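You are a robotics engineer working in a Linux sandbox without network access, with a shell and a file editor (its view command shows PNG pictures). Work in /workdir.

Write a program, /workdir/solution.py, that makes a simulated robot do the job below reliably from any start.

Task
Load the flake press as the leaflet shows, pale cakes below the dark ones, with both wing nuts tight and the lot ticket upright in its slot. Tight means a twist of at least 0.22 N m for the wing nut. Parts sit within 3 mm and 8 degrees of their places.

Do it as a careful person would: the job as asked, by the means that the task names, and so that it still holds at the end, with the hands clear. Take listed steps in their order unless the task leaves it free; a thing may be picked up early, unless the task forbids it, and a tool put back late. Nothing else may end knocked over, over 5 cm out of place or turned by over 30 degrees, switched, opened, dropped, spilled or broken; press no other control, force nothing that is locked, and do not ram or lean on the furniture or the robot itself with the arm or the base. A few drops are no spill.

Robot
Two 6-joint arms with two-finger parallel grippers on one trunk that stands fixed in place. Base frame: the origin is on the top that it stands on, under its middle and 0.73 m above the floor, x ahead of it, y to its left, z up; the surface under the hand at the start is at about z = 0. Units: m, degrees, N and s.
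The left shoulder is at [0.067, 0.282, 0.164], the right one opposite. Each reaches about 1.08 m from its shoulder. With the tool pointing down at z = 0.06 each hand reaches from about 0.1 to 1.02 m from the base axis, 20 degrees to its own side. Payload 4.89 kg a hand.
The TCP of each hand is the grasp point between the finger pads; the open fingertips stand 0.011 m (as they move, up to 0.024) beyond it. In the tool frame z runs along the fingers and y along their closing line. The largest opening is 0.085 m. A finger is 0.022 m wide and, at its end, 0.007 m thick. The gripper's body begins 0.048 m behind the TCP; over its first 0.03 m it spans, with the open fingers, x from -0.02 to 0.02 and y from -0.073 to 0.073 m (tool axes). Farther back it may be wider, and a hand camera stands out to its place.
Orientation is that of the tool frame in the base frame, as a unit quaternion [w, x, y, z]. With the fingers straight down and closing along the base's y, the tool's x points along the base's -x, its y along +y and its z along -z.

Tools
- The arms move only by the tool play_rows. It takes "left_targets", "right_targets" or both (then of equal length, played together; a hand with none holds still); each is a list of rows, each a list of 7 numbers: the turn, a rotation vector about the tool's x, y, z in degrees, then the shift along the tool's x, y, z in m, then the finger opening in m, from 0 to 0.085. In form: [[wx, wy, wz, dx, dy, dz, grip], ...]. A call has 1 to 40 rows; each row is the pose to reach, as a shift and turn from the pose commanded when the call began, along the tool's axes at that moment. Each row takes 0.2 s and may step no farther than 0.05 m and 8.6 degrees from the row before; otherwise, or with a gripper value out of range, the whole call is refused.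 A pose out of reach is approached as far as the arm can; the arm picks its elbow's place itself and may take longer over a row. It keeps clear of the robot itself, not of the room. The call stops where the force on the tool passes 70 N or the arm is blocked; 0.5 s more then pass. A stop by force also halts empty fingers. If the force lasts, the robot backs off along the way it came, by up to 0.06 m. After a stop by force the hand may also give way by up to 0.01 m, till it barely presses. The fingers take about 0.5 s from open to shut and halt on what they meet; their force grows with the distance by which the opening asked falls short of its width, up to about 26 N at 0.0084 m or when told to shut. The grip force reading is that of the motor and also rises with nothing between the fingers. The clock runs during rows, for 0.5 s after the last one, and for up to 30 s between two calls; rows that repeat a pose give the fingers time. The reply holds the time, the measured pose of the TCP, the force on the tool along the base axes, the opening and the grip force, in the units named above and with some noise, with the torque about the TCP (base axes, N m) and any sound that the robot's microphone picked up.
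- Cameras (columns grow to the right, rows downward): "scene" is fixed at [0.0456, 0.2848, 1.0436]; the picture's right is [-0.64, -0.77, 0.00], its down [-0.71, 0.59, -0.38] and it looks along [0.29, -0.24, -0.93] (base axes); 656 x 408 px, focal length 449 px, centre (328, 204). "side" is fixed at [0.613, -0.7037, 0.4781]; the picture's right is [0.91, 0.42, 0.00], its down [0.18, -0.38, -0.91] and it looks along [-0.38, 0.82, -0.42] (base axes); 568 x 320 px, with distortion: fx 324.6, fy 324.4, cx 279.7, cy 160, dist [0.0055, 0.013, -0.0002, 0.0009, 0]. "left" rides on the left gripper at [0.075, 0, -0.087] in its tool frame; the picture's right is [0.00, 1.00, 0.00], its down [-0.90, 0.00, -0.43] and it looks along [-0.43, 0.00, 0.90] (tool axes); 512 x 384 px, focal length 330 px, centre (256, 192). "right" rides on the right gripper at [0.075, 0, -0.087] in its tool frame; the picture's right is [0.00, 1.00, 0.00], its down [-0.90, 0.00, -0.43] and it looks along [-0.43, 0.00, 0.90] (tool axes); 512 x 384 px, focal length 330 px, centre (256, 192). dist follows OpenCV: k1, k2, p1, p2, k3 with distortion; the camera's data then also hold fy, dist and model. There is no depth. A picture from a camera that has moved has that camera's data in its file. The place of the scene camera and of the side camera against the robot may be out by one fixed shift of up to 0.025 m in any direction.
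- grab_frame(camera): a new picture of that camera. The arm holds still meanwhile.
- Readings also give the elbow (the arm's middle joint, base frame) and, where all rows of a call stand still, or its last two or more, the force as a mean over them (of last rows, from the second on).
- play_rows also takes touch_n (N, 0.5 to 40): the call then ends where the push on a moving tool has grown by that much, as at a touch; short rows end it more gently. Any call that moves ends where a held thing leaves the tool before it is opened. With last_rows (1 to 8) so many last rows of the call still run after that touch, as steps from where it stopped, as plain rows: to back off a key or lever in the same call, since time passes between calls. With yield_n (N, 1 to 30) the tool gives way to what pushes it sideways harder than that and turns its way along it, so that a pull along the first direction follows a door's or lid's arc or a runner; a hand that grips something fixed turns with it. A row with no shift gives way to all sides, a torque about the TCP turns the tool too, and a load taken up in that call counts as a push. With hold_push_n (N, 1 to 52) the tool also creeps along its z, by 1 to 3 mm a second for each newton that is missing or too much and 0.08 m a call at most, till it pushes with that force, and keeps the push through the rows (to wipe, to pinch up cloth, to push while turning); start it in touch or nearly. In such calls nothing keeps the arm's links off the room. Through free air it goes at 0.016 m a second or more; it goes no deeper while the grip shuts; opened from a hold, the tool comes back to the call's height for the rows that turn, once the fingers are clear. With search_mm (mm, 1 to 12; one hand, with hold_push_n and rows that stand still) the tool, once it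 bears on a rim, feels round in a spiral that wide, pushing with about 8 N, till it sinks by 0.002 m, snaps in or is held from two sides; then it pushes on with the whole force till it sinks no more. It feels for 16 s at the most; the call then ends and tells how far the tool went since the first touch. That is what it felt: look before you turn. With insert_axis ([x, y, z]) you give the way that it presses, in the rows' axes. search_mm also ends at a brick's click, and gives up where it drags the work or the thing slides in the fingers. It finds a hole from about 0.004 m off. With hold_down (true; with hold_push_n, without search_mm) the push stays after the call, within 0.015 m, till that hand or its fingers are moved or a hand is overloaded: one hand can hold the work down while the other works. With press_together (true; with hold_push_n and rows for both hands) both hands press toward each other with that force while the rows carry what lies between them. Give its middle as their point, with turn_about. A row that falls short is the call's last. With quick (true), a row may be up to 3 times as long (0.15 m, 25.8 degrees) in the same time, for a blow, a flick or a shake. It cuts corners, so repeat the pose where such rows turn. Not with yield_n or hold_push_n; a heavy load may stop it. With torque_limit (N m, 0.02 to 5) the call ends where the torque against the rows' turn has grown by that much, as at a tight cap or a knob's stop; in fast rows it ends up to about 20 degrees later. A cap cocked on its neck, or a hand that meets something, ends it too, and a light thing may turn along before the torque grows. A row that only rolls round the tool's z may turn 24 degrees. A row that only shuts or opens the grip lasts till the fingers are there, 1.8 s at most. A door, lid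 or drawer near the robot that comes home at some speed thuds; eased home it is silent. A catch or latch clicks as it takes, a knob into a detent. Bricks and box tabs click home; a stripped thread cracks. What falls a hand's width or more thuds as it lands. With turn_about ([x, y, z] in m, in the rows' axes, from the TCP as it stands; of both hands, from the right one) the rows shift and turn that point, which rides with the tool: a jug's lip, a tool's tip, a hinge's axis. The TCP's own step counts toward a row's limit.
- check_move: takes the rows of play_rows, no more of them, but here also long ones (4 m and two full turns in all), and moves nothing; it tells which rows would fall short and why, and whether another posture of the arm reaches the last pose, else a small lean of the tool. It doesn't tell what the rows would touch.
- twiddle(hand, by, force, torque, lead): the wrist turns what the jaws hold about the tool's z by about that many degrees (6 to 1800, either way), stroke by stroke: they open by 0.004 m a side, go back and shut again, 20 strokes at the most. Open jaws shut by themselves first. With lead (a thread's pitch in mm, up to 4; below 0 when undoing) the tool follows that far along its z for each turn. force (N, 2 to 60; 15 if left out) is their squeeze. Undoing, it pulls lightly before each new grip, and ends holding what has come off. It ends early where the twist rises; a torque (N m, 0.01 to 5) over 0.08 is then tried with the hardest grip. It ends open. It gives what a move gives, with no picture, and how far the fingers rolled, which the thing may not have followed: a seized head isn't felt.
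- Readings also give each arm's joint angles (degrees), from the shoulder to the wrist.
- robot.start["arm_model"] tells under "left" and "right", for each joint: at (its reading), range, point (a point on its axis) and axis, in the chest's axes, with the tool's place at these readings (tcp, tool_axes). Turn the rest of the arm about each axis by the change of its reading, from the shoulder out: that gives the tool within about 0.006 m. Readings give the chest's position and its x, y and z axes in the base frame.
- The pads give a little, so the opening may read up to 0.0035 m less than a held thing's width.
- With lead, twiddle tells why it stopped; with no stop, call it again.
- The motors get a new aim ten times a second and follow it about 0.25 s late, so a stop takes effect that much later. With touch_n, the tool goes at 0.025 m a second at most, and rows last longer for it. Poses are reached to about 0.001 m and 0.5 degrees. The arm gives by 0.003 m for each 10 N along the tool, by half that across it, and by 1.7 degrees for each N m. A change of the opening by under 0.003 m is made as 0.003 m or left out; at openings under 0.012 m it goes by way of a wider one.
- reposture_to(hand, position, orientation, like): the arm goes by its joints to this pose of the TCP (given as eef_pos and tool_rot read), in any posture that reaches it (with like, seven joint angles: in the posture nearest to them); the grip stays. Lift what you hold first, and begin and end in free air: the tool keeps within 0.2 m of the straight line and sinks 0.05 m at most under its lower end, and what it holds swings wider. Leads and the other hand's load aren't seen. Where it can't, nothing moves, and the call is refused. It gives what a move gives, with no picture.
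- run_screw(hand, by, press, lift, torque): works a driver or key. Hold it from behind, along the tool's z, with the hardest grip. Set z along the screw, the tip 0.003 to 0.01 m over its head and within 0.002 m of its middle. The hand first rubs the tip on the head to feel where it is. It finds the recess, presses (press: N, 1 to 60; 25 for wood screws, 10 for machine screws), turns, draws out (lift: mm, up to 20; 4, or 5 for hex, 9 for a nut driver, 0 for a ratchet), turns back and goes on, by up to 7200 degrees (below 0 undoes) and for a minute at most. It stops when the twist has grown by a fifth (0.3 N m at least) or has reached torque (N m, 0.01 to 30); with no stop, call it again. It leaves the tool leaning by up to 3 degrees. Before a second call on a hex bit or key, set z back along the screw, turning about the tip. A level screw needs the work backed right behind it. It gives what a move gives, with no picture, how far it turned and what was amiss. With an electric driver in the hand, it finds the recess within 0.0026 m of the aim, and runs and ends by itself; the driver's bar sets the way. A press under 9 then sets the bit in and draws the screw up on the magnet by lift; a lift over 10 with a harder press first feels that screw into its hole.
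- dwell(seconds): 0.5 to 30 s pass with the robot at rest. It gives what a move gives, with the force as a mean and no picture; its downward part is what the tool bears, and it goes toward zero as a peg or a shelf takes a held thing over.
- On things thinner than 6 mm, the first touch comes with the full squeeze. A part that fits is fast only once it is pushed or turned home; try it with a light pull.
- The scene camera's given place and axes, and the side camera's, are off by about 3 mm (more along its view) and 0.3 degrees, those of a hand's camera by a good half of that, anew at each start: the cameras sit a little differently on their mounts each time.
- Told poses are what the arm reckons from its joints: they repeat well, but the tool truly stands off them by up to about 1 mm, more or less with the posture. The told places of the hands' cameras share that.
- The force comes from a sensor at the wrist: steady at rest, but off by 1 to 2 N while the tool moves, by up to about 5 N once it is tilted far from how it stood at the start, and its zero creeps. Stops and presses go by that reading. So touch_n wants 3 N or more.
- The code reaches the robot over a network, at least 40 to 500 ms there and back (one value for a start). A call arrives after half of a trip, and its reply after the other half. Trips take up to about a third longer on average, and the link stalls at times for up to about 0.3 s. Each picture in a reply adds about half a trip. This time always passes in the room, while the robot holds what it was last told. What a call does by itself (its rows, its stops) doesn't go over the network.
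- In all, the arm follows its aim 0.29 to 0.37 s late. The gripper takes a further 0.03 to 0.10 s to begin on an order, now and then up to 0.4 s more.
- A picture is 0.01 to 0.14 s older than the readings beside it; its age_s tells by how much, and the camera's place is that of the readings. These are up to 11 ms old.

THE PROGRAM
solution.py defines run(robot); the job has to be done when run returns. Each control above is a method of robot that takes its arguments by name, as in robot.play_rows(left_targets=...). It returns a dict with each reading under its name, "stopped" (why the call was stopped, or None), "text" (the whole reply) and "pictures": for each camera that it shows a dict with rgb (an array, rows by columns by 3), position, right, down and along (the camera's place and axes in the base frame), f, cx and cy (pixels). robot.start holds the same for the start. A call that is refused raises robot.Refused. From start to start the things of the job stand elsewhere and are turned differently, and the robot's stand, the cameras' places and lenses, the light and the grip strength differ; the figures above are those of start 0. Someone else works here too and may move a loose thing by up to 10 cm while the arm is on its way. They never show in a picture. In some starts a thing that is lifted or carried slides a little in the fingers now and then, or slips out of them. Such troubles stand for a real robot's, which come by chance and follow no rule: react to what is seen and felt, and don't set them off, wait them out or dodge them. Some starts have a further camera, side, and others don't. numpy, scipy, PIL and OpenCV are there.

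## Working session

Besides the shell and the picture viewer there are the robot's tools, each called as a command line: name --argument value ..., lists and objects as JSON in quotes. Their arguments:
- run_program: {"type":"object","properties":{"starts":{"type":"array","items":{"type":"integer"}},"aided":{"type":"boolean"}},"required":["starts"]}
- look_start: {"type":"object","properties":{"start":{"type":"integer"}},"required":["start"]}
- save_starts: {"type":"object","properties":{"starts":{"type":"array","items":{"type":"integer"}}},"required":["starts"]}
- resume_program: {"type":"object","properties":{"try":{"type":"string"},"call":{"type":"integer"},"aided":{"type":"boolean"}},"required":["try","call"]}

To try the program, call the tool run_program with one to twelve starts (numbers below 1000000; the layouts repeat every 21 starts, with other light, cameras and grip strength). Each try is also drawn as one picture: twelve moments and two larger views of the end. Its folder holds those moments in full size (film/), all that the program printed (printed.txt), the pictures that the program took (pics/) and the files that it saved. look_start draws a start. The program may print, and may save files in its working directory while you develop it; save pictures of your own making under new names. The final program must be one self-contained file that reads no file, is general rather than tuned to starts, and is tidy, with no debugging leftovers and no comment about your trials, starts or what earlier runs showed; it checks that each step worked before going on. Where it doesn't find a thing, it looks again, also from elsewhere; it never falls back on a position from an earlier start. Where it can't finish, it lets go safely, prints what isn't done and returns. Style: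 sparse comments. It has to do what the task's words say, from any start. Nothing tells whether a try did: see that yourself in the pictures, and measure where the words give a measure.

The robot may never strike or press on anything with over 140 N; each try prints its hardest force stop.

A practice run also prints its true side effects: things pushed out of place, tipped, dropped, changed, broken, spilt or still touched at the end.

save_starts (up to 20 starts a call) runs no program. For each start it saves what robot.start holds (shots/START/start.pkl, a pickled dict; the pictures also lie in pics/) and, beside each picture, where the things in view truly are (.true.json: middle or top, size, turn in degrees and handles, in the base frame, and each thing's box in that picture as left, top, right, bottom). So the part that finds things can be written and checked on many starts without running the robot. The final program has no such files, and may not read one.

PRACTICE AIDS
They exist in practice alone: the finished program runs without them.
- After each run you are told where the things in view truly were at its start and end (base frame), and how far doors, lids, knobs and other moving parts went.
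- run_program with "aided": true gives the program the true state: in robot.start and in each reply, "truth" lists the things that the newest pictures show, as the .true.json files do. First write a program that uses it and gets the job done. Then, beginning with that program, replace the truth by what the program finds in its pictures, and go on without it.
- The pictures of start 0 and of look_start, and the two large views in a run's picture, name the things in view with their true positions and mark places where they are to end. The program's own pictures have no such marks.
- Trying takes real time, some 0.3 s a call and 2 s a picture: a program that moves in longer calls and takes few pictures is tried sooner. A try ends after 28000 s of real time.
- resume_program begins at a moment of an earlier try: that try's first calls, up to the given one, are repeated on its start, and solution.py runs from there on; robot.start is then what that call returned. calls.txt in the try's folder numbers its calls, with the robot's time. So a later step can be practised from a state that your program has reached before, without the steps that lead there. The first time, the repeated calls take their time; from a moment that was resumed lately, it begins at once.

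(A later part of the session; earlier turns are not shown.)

```bash
cd /workdir; ls; ls dev runs; cat dev/a_geom.py
```

```text
dev
pics
runs
shots
solution.py
start0
dev:
a_geom.py
b_hand.py
base0.py
collect.py
crop.py
fitreach.py
kin.py
meas.py
mont.py

runs:
003_start0
004_start0
005_start0
006_start0
007_start0
008_start0
"""Load the flake press: cakes, plates, followers, yoke, springs, wing nuts and the lot ticket."""
import itertools
from functools import lru_cache

import cv2
import numpy as np
from numpy.linalg import inv, norm
from scipy.spatial import ConvexHull
from scipy.spatial.transform import Rotation

MM = 0.001
X, Y, Z = np.eye(3)


class Trouble(Exception):
    pass


# ---------------------------------------------------------------- poses

def pose(p=(0, 0, 0), R=np.eye(3)):
    T = np.eye(4)
    T[:3, :3], T[:3, 3] = R, p
    return T


def shift(x=0, y=0, z=0):
    return pose((x, y, z))


def turn(axis, degrees):
    return pose(R=Rotation.from_rotvec(np.radians(degrees) * axis).as_matrix())


def twist(v):
    return pose(v[:3], Rotation.from_rotvec(v[3:]).as_matrix())


def carry(T, points):
    return np.asarray(points) @ T[:3, :3].T + T[:3, 3]


def unit(v):
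    return v / max(norm(v), 1e-12)


def angle(a, b):
    return np.degrees(np.arccos(np.clip(unit(a) @ unit(b), -1, 1)))


def heading(v):
    return np.degrees(np.arctan2(v[1], v[0]))


def wrap(degrees):
    return (degrees + 180) % 360 - 180


def swing(a, b):
    return unit(np.cross(a, b)) * angle(a, b)


def apart(A, B):
    return norm(A[:3, 3] - B[:3, 3])


def turned(A, B):
    return np.degrees(np.arccos(np.clip((np.trace(A[:3, :3].T @ B[:3, :3]) - 1) / 2, -1, 1)))


DOWN = turn(Y, 180)


def pointing(p, yaw, pitch=0):
    return pose(p) @ turn(Z, yaw) @ DOWN @ turn(Y, pitch)


def segment_distance(points, a, b):
    t = np.clip((points - a) @ (b - a) / ((b - a) @ (b - a)), 0, 1)
    return norm(points - a - t[:, None] * (b - a), axis=1).min()


# ---------------------------------------------------------------- shapes, drawn in mm

def box(xs, ys, zs):
    return np.array(list(itertools.product(xs, ys, zs)), float)


def brick(x, y, z):
    return box((-x / 2, x / 2), (-y / 2, y / 2), (-z / 2, z / 2))


def circle(radius, z, x=0):
    a = np.linspace(0, 2 * np.pi, 24, endpoint=False)
    return np.column_stack([x + radius * np.cos(a), radius * np.sin(a), np.full(24, z)])


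def cylinder(radius, z0, z1, x=0):
    return np.vstack([circle(radius, z0, x), circle(radius, z1, x)])


class Shape:
    """A union of convex solids, with the outlines of its holes as (polygon, face normal)."""

    def __init__(self, solids, holes=(), step=2.0):
        self.solids = [s * MM for s in solids]
        self.corners = np.vstack(self.solids)
        self.size = np.ptp(self.corners, axis=0)
        self.faces, edges, skin = [], [], []
        for solid in self.solids:
            hull = ConvexHull(solid)
            self.faces.append(np.unique(hull.equations.round(6), axis=0))
            for i, corners in enumerate(hull.simplices):
                a, b, c = solid[corners]
                count = int(max(norm(b - a), norm(c - a)) / (3 * MM)) + 2
                u, v = np.mgrid[0:1:count * 1j, 0:1:count * 1j].reshape(2, -1, 1)
                skin.append((a + u * (b - a) + v * (c - a))[(u + v <= 1.001)[:, 0]])
                for k, j in enumerate(hull.neighbors[i]):
                    n, m = hull.equations[i, :3], hull.equations[j, :3]
                    if i < j and n @ m < 0.9999:
                        edges.append((*solid[np.delete(corners, k)], n, m))
        for outline, normal in holes:
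            edges += [(a * MM, b * MM, normal, normal) for a, b in zip(outline, np.roll(outline, 1, axis=0))]
        skin = np.vstack(skin)
        self.skin = skin[np.unique((skin / (3 * MM)).round(), axis=0, return_index=True)[1]]
        samples = []
        for a, b, n, m in edges:
            count = max(1, round(norm(b - a) / (step * MM)))
            samples += [(a + (b - a) * (k + 0.5) / count, unit(b - a), n, m) for k in range(count)]
        self.points, self.tangents, self.left, self.right = np.array(samples).transpose(1, 0, 2)
        fold = (self.left * self.right).sum(1)
        self.crisp = (fold < 0.8) | (fold > 0.99999)

    def hides(self, points, eye):
        hidden = np.zeros(len(points), bool)
        for faces in self.faces:
            depth = points @ faces[:, :3].T + faces[:, 3] + 0.15 * MM
            rate = (eye - points) @ faces[:, :3].T
            with np.errstate(divide='ignore', invalid='ignore'):
                t = -depth / rate
            hidden |= np.where(rate < 0, t, 0).max(1).clip(0) < np.where(rate >= 0, t, 1).min(1).clip(None, 1)
        return hidden


BED_TOP, GUIDE_TOP, STUD_TOP, SLOT_TOP, BOARD_TOP = 15, 63, 131, 27, 11
POCKET_X, STUD_X, SLOT_Y = 36.4, 90, -37.8


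def press_solids():
    solids = [box((-105, 105), (-45, 45), (0, BED_TOP)),
              box((-18.7, 18.7), (SLOT_Y - 5.3, SLOT_Y + 5.3), (BED_TOP, SLOT_TOP))]
    section = ((27.2, BED_TOP), (30.2, BED_TOP), (30.2, GUIDE_TOP), (29.4, GUIDE_TOP), (27.2, GUIDE_TOP - 6))
    wall = np.array([(across, along, z) for across, z in section for along in (15, 30.2)])
    for end in (-1, 1):
        solids.append(np.vstack([cylinder(4, BED_TOP, STUD_TOP - 2, end * STUD_X), circle(3, STUD_TOP, end * STUD_X)]))
        for sx, sy, order in itertools.product((-1, 1), (-1, 1), ([0, 1, 2], [1, 0, 2])):
            solids.append(wall[:, order] * (sx, sy, 1) + (end * POCKET_X, 0, 0))
    return solids


def nut_solids():
    outline = ((8, 2.7), (17.2, 7.7), (20, 16.3), (17.1, 21), (11.1, 20.2), (7.6, 10))
    wing = np.array([(x, y, z - 10.5) for x, z in outline for y in (-1.9, 1.9)])
    return [cylinder(9, -10.5, -0.5), wing, wing * (-1, 1, 1)]


CAKE = Shape([brick(50, 50, 16)])
SHAPES = {
    'pale cake': CAKE,
    'dark cake': CAKE,
    'parting plate': Shape([brick(50, 50, 5)]),
    'follower block': Shape([brick(50, 50, 28)]),
    'yoke bar': Shape([brick(208, 28, 12)],
                      [(circle(4.9, 6 * s, STUD_X * end), Z * s) for s in (-1, 1) for end in (-1, 1)], step=3),
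    'die spring': Shape([cylinder(9, -13, 13)], [(circle(5, 13 * s), Z * s) for s in (-1, 1)]),
    'wing nut': Shape(nut_solids(), [(circle(4, -0.5), Z), (circle(4, -10.5), -Z)], step=1.5),
    'lot ticket': Shape([brick(30, 4, 50)]),
}
PRESS = Shape(press_solids(), [(box((-16.5, 16.5), (SLOT_Y - 3.2, SLOT_Y + 3.2), [SLOT_TOP])[[0, 1, 3, 2]], Z)], step=4)
```

```bash
cd /workdir; cat dev/b_hand.py; cat dev/collect.py
```

```text
# ---------------------------------------------------------------- the arms

OPEN = 0.085
CAMERA = shift(0.075, 0, -0.087) @ turn(Y, -25.5) @ turn(Z, 90)


def fingertip(gap):
    return np.sqrt(0.0575 ** 2 - (gap / 2 - 0.0055) ** 2) - 0.033


@lru_cache(None)
def hand_boxes(gap_mm):
    """The gripper in its tool frame as boxes (low corner, high corner); the pads come first."""
    h, tip = gap_mm / 2, fingertip(gap_mm * MM) / MM
    wide = 63 + 0.26 * h
    finger = [(11, h, h + 7.5, tip - 38, tip), (8, h + 7, h + 13.5, tip - 40, tip - 6),
              (14.5, h - 1, h + 33, tip - 60, tip - 39), (19, h / 2, (h + 33 + wide) / 2 + 4, tip - 78, tip - 60)]
    boxes = [((-w, min(s * a, s * b), z0), (w, max(s * a, s * b), z1)) for w, a, b, z0, z1 in finger for s in (-1, 1)]
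    boxes += [((-20, -wide, -100), (20, wide, tip - 78)), ((-38, -38, -200), (38, 38, -100)),
              ((-56, -18, -122), (-35, 18, -84)), ((37, -8, -128), (70, 8, -103)),
              ((62, -16, -119), (70, 16, -90)), ((70, -16, -119), (101, 16, -81))]
    return np.array(boxes) * MM


def hand_corners(gap):
    boxes = hand_boxes(round(gap / MM))
    picks = np.array(list(itertools.product((0, 1), repeat=3)))
    return boxes[:, picks, np.arange(3)]


def box_distance(points, boxes):
    beyond = np.abs(points[:, None] - boxes.mean(1)) - np.ptp(boxes, axis=1) / 2
    return (norm(beyond.clip(0), axis=2) + beyond.max(2).clip(None, 0)).min(1)


class Hand:
    def __init__(self, robot, side):
        self.robot, self.side = robot, side
        self.sign = 1 if side == 'left' else -1
        self.shoulder = np.add(robot.start['arm_model'][side]['point'][0], robot.start['chest position'])
        self.home = pointing((0.45, 0.45 * self.sign, 0.36), 0)
        self.mount = np.eye(4)
        self.load = None
        self.read(robot.start)
        self.grip = min(self.gap, OPEN)

    def read(self, reply):
        w, *xyz = reply[self.side + '_tool_rot']
        self.T = pose(reply[self.side + '_eef_pos'], Rotation.from_quat([*xyz, w]).as_matrix())
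        self.gap = reply[self.side + '_finger_gap']
        self.force = np.array(reply[self.side + '_ft_force'])
        self.torque = np.array(reply[self.side + '_wrist_torque'])
        self.reply = reply

    def posture(self, T):
        """For a tool pose: the room left to the robot's own body, the wrist's roll, and the wrist's links."""
        wrist = carry(T, -0.242 * Z)
        away = wrist - self.shoulder
        if norm(away[:2]) < 0.15:
            return -1, 0, None
        bearing = np.arctan2(away[1], away[0]) + self.sign * np.arcsin(0.1337 / norm(away[:2]))
        out = np.array([np.cos(bearing), np.sin(bearing), 0])
        across = np.cross(Z, out)
        link = unit(np.cross(T[:3, 2], across))
        knuckle = wrist - 0.0997 * link
        u, h = (knuckle - self.shoulder) @ out, knuckle[2] - self.shoulder[2]
        cosine = (u * u + h * h - 0.4265 ** 2 - 0.392 ** 2) / (2 * 0.4265 * 0.392)
        if not -0.928 < cosine < 0.97 or abs(T[:3, 2] @ across) > 0.94:
            return -1, 0, None
        bend = np.arccos(cosine)
        lift = np.arctan2(u, h) - np.arctan2(0.392 * np.sin(bend), 0.4265 + 0.392 * cosine)
        roll = np.degrees(np.arctan2(-T[:3, 1] @ link, -T[:3, 0] @ link))
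        if abs(roll) > 173 or np.degrees(lift + bend + np.arctan2(link[2], link @ out)) > 265:
            return -1, roll, None
        joint = self.shoulder - self.sign * 0.138 * across
        elbow = joint + 0.4265 * (np.sin(lift) * out + np.cos(lift) * Z)
        rim = carry(T, [(0, s * y, z) for s in (-1, 1) for y, z in ((0.045, 0.01), (0.065, -0.04), (0.065, -0.09))]
                    + [(0.085, 0, -0.095), (-0.05, 0, -0.1)])
        axis = carry(T, np.linspace(-0.06, -0.242, 5)[:, None] * Z)
        reach = np.vstack([np.linspace(joint, elbow, 6), np.linspace(elbow + self.sign * 0.13 * across, knuckle, 6)])
        room = min(segment_distance(rim, self.shoulder * (1, 1, 0), self.shoulder) - 0.11,
                   segment_distance(rim, self.shoulder, joint) - 0.1,
                   segment_distance(rim, joint, elbow) - 0.1,
                   segment_distance(axis, self.shoulder, joint) - 0.135,
                   segment_distance(axis, joint, elbow) - 0.135,
                   segment_distance(np.vstack([reach, axis, [knuckle]]), 0 * Z, Z) - 0.155,
                   segment_distance(rim, 0 * Z, Z) - 0.11)
        return room, roll, ((carry(T, -0.19 * Z), wrist), (wrist, knuckle), (knuckle, reach[-3]))

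    def room(self, T, obstacles, gap=None, load=None):
        """How far the arm, the hand and what it holds stay from all else, less the margins."""
        room, _, links = self.posture(T)
        if room < 0:
            return room
        gap = self.gap if gap is None else gap
        points, margins = obstacles[:, :3], obstacles[:, 3]
        room = min(0.02, carry(T, hand_corners(gap))[..., 2].min() - 1.0 * MM)
        for a, b in links:
            room = min(room, min(a[2], b[2]) - 0.075)
            tall = points[points[:, 2] > min(a[2], b[2]) - 0.095][::3]
            if len(tall):
                room = min(room, segment_distance(tall, a, b) - 0.075)
        local = carry(inv(T), points)
        near = (np.abs(local - (0.022, 0, -0.088)) < (0.1, 0.095, 0.133)).all(1)
        if room > 0 and near.any():
            room = min(room, (box_distance(local[near], hand_boxes(round(gap / MM))) - margins[near]).min())
        if room > 0 and load is not None:
            half = SHAPES[load.kind].size / 2
            local = carry(inv(load.T), local)
            near = (np.abs(local) < half + 0.03).all(1)
            if near.any():
                room = min(room, (box_distance(local[near], np.array([[-half, half]])) - margins[near]).min())
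        return room

    def line(self, A, B, fractions):
        """Poses from A to B, rolling the way that the wrist allows."""
        leans = [swing(-Z, T[:3, 2]) for T in (A, B)]
        yaws = [heading((turn(-lean, 1) @ T)[:3, 1]) - 90 for lean, T in zip(leans, (A, B))]
        change = wrap(yaws[1] - yaws[0])
        if abs(self.posture(B)[1] - self.posture(A)[1] - change) > 180:
            change -= np.copysign(360, change)
        return [pose(A[:3, 3] + t * (B - A)[:3, 3]) @ turn(leans[0] + t * (leans[1] - leans[0]), 1)
                @ pointing((0, 0, 0), yaws[0] + t * change) for t in fractions]

    def leg(self, A, B, stride=0.045, degrees=8.0, ease=False):
        probes = self.line(A, B, np.linspace(0, 1, 5))
        count = max(apart(A, B) / stride, 4 * max(map(turned, probes, probes[1:])) / degrees, 1)
        t = np.linspace(0, 1, int(np.ceil(count * (1.5 if ease else 1))) + 1)[1:]
        return self.line(A, B, t * t * (3 - 2 * t) if ease else t)

    def rows(self, poses):
        steps = [inv(self.T) @ T for T in poses]
        return {self.side + '_targets': [
            [*Rotation.from_matrix(S[:3, :3]).as_rotvec(degrees=True).tolist(), *S[:3, 3].tolist(), float(self.grip)]
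            for S in steps]}

    def play(self, poses, **options):
        """Run through these poses; False if a touch or a limit ended the move."""
        while poses:
            count = next((i for i, T in enumerate(poses[:40]) if i and turned(self.T, T) > 165), 40)
            self.read(self.robot.play_rows(**self.rows(poses[:count]), **options))
            if self.reply['stopped'] or 'out of reach' in self.reply['text']:
                return False
            poses = poses[count:]
            if poses and (apart(self.T, poses[0]) > 0.048 or turned(self.T, poses[0]) > 8.4):
                poses = self.leg(self.T, poses[0]) + poses[1:]
        return True

    def move(self, T, stride=0.045, **options):
        return self.play(self.leg(self.T, T, stride, ease=not options) + [T], **options)

    def settle(self, T):
        self.move(T)
        if apart(self.T, T) > 0.35 * MM:
            self.play([T, T])

    def set_grip(self, opening):
        self.grip = float(np.clip(opening, 0, OPEN))
        self.play([self.T] * 3)

    def route(self, goal, obstacles, then=()):
        """Waypoints to the goal that keep clear of the bench and that the robot can follow."""
        def raised(T, outward):
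            p = T[:3, 3] + outward * unit((T[:3, 3] - self.shoulder) * (1, 1, 0))
            return pose((p[0], p[1], max(p[2], 0.19)), T[:3, :3])

        if min(self.posture(T)[0] for T in (goal, *then)) < 0:
            return None
        hub = pointing((0.38, 0.12 * self.sign, 0.27), 0)
        ways = [[]] + [[raised(self.T, a), raised(goal, b)] for a, b in itertools.product((0, 0.06), repeat=2)]
        ways += [[raised(self.T, a), hub, raised(goal, a)] for a in (0, 0.06, 0.12)]
        first = self.room(self.T, obstacles, load=self.load)
        refusals = 0
        for way in ways:
            stops = [self.T] + [T for T in way if min(apart(T, self.T), apart(T, goal)) > MM] + [goal]
            path = [T for A, B in zip(stops, stops[1:]) for T in self.leg(A, B, 0.02, 10)]
            rolls = [self.posture(T)[1] for T in path]
            if np.abs(np.diff(rolls)).max(initial=0) > 90:
                continue
            wanted = [min(0.015, 0.3 * apart(T, goal), min(first, 0) + 0.3 * apart(T, self.T)) for T in path]
            if any(self.room(T, obstacles, load=self.load) < least for T, least in zip(path, wanted)):
                continue
            checks = [T for A, B in zip(stops, stops[1:]) for T in self.leg(A, B, 0.12, 40)] + list(then)
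            if 'every row is in reach' in self.robot.check_move(**self.rows(checks[:40]))['text']:
                return stops
            refusals += 1
            if refusals == 3:
                break
        return None

    def follow(self, stops):
        path = [T for A, B in zip(stops, stops[1:]) for T in self.leg(A, B, ease=self.load is not None)]
        return self.play(path + [stops[-1]] * 2)

    def go(self, goal, obstacles, then=()):
        stops = self.route(goal, obstacles, then)
        return stops is not None and self.follow(stops)

    def look(self):
        return View(self.robot.grab_frame(camera=self.side)['pictures'][self.side], self)

import pickle
NAMES = {'pale leaf cake': 'pale cake', 'dark leaf cake': 'dark cake'}
class View:
    def __init__(s, pic, hand):
        s.d = dict(pic=pic, side=hand.side, T=hand.T, gap=hand.gap)
def run(robot):
    hands = [Hand(robot, s) for s in ('left', 'right')]
    truth = {}
    def note(r):
        for t in r['truth'] if isinstance(r['truth'], list) else r['truth']['things']:
            truth[(t['name'], tuple(t['centre']))] = t
    note(robot.start)
    none = np.zeros((0, 4)); data = []
    for h in hands:
        h.move(h.home)
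    for h in hands:
        for y in (0.34, 0.10):
            ok = h.go(pose((0.40, y * h.sign, 0.48)) @ turn(Z, 90) @ turn(X, 180) @ inv(CAMERA), none)
            data.append(('survey', ok, h.look().d))
        h.go(h.home, none)
    pts = []
    for t in truth.values():
        T = pose(t['centre']) @ turn(Z, t['yaw']); k = NAMES.get(t['name'], t['name'])
        if k in SHAPES: pts.append(carry(T, SHAPES[k].skin))
        if k == 'press bed':
            P = shift(*t['centre'][:2], 0) @ turn(Z, t['yaw']); pts.append(carry(P, PRESS.skin))
        if 'leaflet' in k:
            u, v = np.mgrid[-.21:.21:60j, 0:1:40j].reshape(2, -1)
            pts.append(carry(shift(*t['centre'][:2], 0) @ turn(Z, t['yaw']), np.column_stack([u, -.097 + .19 * v, .265 * v])))
    pts = np.vstack(pts); obs = np.column_stack([pts, np.full(len(pts), 0.005)])
    for h in hands:
        for yaw in (-100, 0, 100):
            ok = h.go(pointing((*P[:2, 3], 0.19), yaw - 30 * h.sign), obs)
            data.append(('press', ok, h.look().d))
        todo = [t for t in truth.values() if NAMES.get(t['name'], t['name']) in SHAPES and (h.sign < 0) == (t['name'] in ('parting plate', 'yoke bar', 'wing nut', 'lot ticket'))]
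        seen = set()
        for t in sorted(todo, key=lambda t: -t['tilt']):
            if t['name'] in seen and not t['tilt']: continue
            seen.add(t['name']); dirs = []
            for yaw, pitch in [(0, 25), (0, -5), (-60 * h.sign, -5), (0, 55), (-45 * h.sign, 55), (45 * h.sign, 55), (-45 * h.sign, 25), (-90 * h.sign, 55), (0, 40), (-45 * h.sign, 40)]:
                R = pointing((0, 0, 0), yaw, pitch); C = R @ CAMERA
                d = 0.26 if t['name'] == 'yoke bar' else 0.2
                T = pose(t['centre'] - C[:3, 3] - d * C[:3, 2] + 0.012 * C[:3, 1]) @ R
                if all(angle(C[:3, 2], q) > 25 for q in dirs) and h.room(T, obs) > 0.005 and h.go(T, obs):
                    dirs.append(C[:3, 2]); data.append((t['name'], t['centre'], h.look().d))
                    if len(dirs) == 2: break
            if len(dirs) < 2: print('few views', t['name'], t['centre'], len(dirs))
        print('home', h.go(h.home, obs))
    pickle.dump((list(truth.values()), data), open('data.pkl', 'wb'))
```

run_program --starts '[0]' --aided true

```text
start 0: the program ran to its end; ended at 123 s after 88 calls; force stops 0; side effects: none; picture: runs/009_start0/film.png
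truly, at the start (base frame, m): press bed middle [0.279, 0.089, 0.065], turned -25.0 degrees; pale leaf cake middle [0.233, 0.4, 0.019], turned -95.0 degrees; dark leaf cake middle [0.315, 0.4, 0.019], turned -95.0 degrees; parting plate middle [0.312, -0.085, 0.023], turned -90.0 degrees; follower block middle [0.412, 0.4, 0.025], turned 1.0 degrees; die spring middle [0.236, 0.253, 0.024], turned 7.0 degrees; pale leaf cake middle [0.196, 0.327, 0.018], turned 27.0 degrees; dark leaf cake middle [0.315, 0.315, 0.019], turned -85.0 degrees; parting plate middle [0.312, -0.17, 0.023], turned -90.0 degrees; follower block middle [0.419, 0.24, 0.025], turned 105.0 degrees; die spring middle [0.32, 0.222, 0.024], turned -129.0 degrees; yoke bar middle [0.422, -0.193, 0.017], turned 109.0 degrees; lot ticket middle [0.315, -0.235, 0.036], turned 180.0 degrees; wing nut middle [0.233, -0.09, 0.022], turned 90.0 degrees; wing nut middle [0.177, -0.186, 0.007], turned 88.0 degrees; flake press leaflet middle [0.587, 0.046, 0.133], turned -91.0 degrees
truly, at the end (base frame, m): press bed middle [0.279, 0.089, 0.065], turned -25.0 degrees; pale leaf cake middle [0.233, 0.4, 0.019], turned -95.0 degrees; dark leaf cake middle [0.315, 0.4, 0.019], turned -95.0 degrees; parting plate middle [0.312, -0.085, 0.023], turned -90.0 degrees; follower block middle [0.412, 0.4, 0.025], turned 1.0 degrees; die spring middle [0.236, 0.253, 0.024], turned 7.0 degrees; pale leaf cake middle [0.196, 0.327, 0.018], turned 27.0 degrees; dark leaf cake middle [0.315, 0.315, 0.019], turned -85.0 degrees; parting plate middle [0.312, -0.17, 0.023], turned -90.0 degrees; follower block middle [0.419, 0.24, 0.025], turned 105.0 degrees; die spring middle [0.32, 0.222, 0.024], turned -129.0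 degrees; yoke bar middle [0.422, -0.193, 0.017], turned 109.0 degrees; lot ticket middle [0.315, -0.235, 0.036], turned 180.0 degrees; wing nut middle [0.233, -0.09, 0.022], turned 90.0 degrees; wing nut middle [0.177, -0.186, 0.007], turned 88.0 degrees; filter flannel middle [0.425, -0.403, 0.02], its own corners [[0.413, -0.408, 0.001], [0.348, -0.49, 0.01], [0.378, -0.491, 0.041], [0.547, -0.341, 0.001]], 26% lying open
home True
home True
```

```bash
cd /workdir; ls runs/009_start0 runs/009_start0/pics; python3 -c "
import pickle
t,d=pickle.load(open('runs/009_start0/data.pkl','rb'))
for x in t: print(x)
for l,o,v in d: print(l,o,v['side'],v['T'][:3,3].round(3))
"; cat dev/mont.py; du -sh runs/009_start0
```

```text
runs/009_start0:
calls.txt
data.pkl
film
film.png
pics
printed.txt
solution.py

runs/009_start0/pics:
000_left.json
000_left.png
000_right.json
000_right.png
000_scene.json
000_scene.png
000_side.json
000_side.png
006_left.json
006_left.png
010_left.json
010_left.png
016_right.json
016_right.png
019_right.json
019_right.png
026_left.json
026_left.png
030_left.json
030_left.png
034_left.json
034_left.png
037_left.json
037_left.png
041_left.json
041_left.png
045_left.json
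045_left.png
048_left.json
048_left.png
052_left.json
052_left.png
055_left.json
055_left.png
059_left.json
059_left.png
062_left.json
062_left.png
068_right.json
068_right.png
072_right.json
072_right.png
076_right.json
076_right.png
081_right.json
081_right.png
084_right.json
084_right.png
088_right.json
088_right.png
091_right.json
091_right.png
095_right.json
095_right.png
098_right.json
098_right.png
102_right.json
102_right.png
105_right.json
105_right.png
{'name': 'press bed', 'centre': [0.279, 0.089, 0.065], 'size': [0.21, 0.09, 0.131], 'yaw': -25.0, 'tilt': 0, 'foot_top_z': [0.0, 0.131]}
{'name': 'pale leaf cake', 'centre': [0.233, 0.4, 0.019], 'size': [0.05, 0.05, 0.016], 'yaw': -95.0, 'tilt': 0, 'foot_top_z': [0.011, 0.027]}
{'name': 'dark leaf cake', 'centre': [0.315, 0.4, 0.019], 'size': [0.05, 0.05, 0.016], 'yaw': -95.0, 'tilt': 0, 'foot_top_z': [0.011, 0.027]}
{'name': 'parting plate', 'centre': [0.312, -0.085, 0.023], 'size': [0.05, 0.05, 0.005], 'yaw': -90.0, 'tilt': 0, 'foot_top_z': [0.02, 0.025]}
{'name': 'follower block', 'centre': [0.412, 0.4, 0.025], 'size': [0.05, 0.05, 0.028], 'yaw': 1.0, 'tilt': 0, 'foot_top_z': [0.011, 0.039]}
{'name': 'die spring', 'centre': [0.236, 0.253, 0.024], 'size': [0.018, 0.018, 0.026], 'yaw': 7.0, 'tilt': 0, 'foot_top_z': [0.011, 0.037]}
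{'name': 'pale leaf cake', 'centre': [0.196, 0.327, 0.018], 'size': [0.05, 0.05, 0.016], 'yaw': 27.0, 'tilt': 19, 'foot_top_z': [0.0, 0.036]}
{'name': 'dark leaf cake', 'centre': [0.315, 0.315, 0.019], 'size': [0.05, 0.05, 0.016], 'yaw': -85.0, 'tilt': 0, 'foot_top_z': [0.011, 0.027]}
{'name': 'parting plate', 'centre': [0.312, -0.17, 0.023], 'size': [0.05, 0.05, 0.005], 'yaw': -90.0, 'tilt': 0, 'foot_top_z': [0.02, 0.025]}
{'name': 'follower block', 'centre': [0.419, 0.24, 0.025], 'size': [0.05, 0.05, 0.028], 'yaw': 105.0, 'tilt': 0, 'foot_top_z': [0.011, 0.039]}
{'name': 'die spring', 'centre': [0.32, 0.222, 0.024], 'size': [0.018, 0.018, 0.026], 'yaw': -129.0, 'tilt': 0, 'foot_top_z': [0.011, 0.037]}
{'name': 'yoke bar', 'centre': [0.422, -0.193, 0.017], 'size': [0.208, 0.028, 0.012], 'yaw': 109.0, 'tilt': 0, 'foot_top_z': [0.011, 0.023]}
{'name': 'lot ticket', 'centre': [0.315, -0.235, 0.036], 'size': [0.03, 0.004, 0.05], 'yaw': 180.0, 'tilt': 0, 'foot_top_z': [0.011, 0.061]}
{'name': 'wing nut', 'centre': [0.233, -0.09, 0.022], 'size': [0.04, 0.018, 0.021], 'yaw': 90.0, 'tilt': 0, 'foot_top_z': [0.011, 0.032]}
{'name': 'wing nut', 'centre': [0.177, -0.186, 0.007], 'size': [0.04, 0.018, 0.021], 'yaw': 88.0, 'tilt': 122, 'foot_top_z': [-0.006, 0.021]}
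{'name': 'flake press leaflet', 'centre': [0.587, 0.046, 0.133], 'size': [0.42, 0.193, 0.265], 'yaw': -91.0, 'tilt': 0, 'foot_top_z': [0.0, 0.265]}
survey True left [0.43  0.34  0.369]
survey True left [0.43 0.1  0.37]
survey True right [ 0.43 -0.34  0.37]
survey True right [ 0.429 -0.1    0.37 ]
press True left [0.28  0.088 0.191]
press True left [0.279 0.088 0.19 ]
press True left [0.279 0.09  0.19 ]
pale leaf cake [0.196, 0.327, 0.018] left [0.237 0.327 0.108]
pale leaf cake [0.196, 0.327, 0.018] left [0.277 0.328 0.075]
dark leaf cake [0.315, 0.4, 0.019] left [0.356 0.4   0.11 ]
dark leaf cake [0.315, 0.4, 0.019] left [0.307 0.4   0.116]
follower block [0.412, 0.4, 0.025] left [0.453 0.399 0.114]
follower block [0.412, 0.4, 0.025] left [0.404 0.4   0.124]
die spring [0.236, 0.253, 0.024] left [0.277 0.254 0.113]
die spring [0.236, 0.253, 0.024] left [0.227 0.252 0.122]
press True right [0.277 0.089 0.19 ]
press True right [0.279 0.089 0.19 ]
press True right [0.279 0.089 0.19 ]
wing nut [0.177, -0.186, 0.007] right [ 0.218 -0.185  0.096]
wing nut [0.177, -0.186, 0.007] right [ 0.168 -0.186  0.105]
parting plate [0.312, -0.085, 0.023] right [ 0.353 -0.084  0.112]
parting plate [0.312, -0.085, 0.023] right [ 0.303 -0.085  0.121]
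yoke bar [0.422, -0.193, 0.017] right [ 0.463 -0.192  0.166]
yoke bar [0.422, -0.193, 0.017] right [ 0.382 -0.193  0.167]
lot ticket [0.315, -0.235, 0.036] right [ 0.356 -0.235  0.126]
lot ticket [0.315, -0.235, 0.036] right [ 0.307 -0.235  0.134]
import sys,cv2,numpy as np,glob
# usage: mont.py out cols scale rot files...
out,cols,sc,rot=sys.argv[1],int(sys.argv[2]),float(sys.argv[3]),int(sys.argv[4])
ims=[]
for f in sys.argv[5:]:
    im=cv2.imread(f)
    if rot: im=im[::-1,::-1].copy()
    im=cv2.resize(im,None,fx=sc,fy=sc,interpolation=cv2.INTER_CUBIC if sc>=1 else cv2.INTER_AREA)
    cv2.putText(im,f.split('/')[-1][:-4],(4,14),0,0.5,(0,255,255),1)
    ims.append(im)
h=max(i.shape[0] for i in ims);w=max(i.shape[1] for i in ims)
ims=[cv2.copyMakeBorder(i,0,h-i.shape[0],0,w-i.shape[1],0) for i in ims]
while len(ims)%cols: ims.append(ims[0]*0)
cv2.imwrite(out,np.vstack([np.hstack(ims[i:i+cols]) for i in range(0,len(ims),cols)]))
28M	runs/009_start0
```

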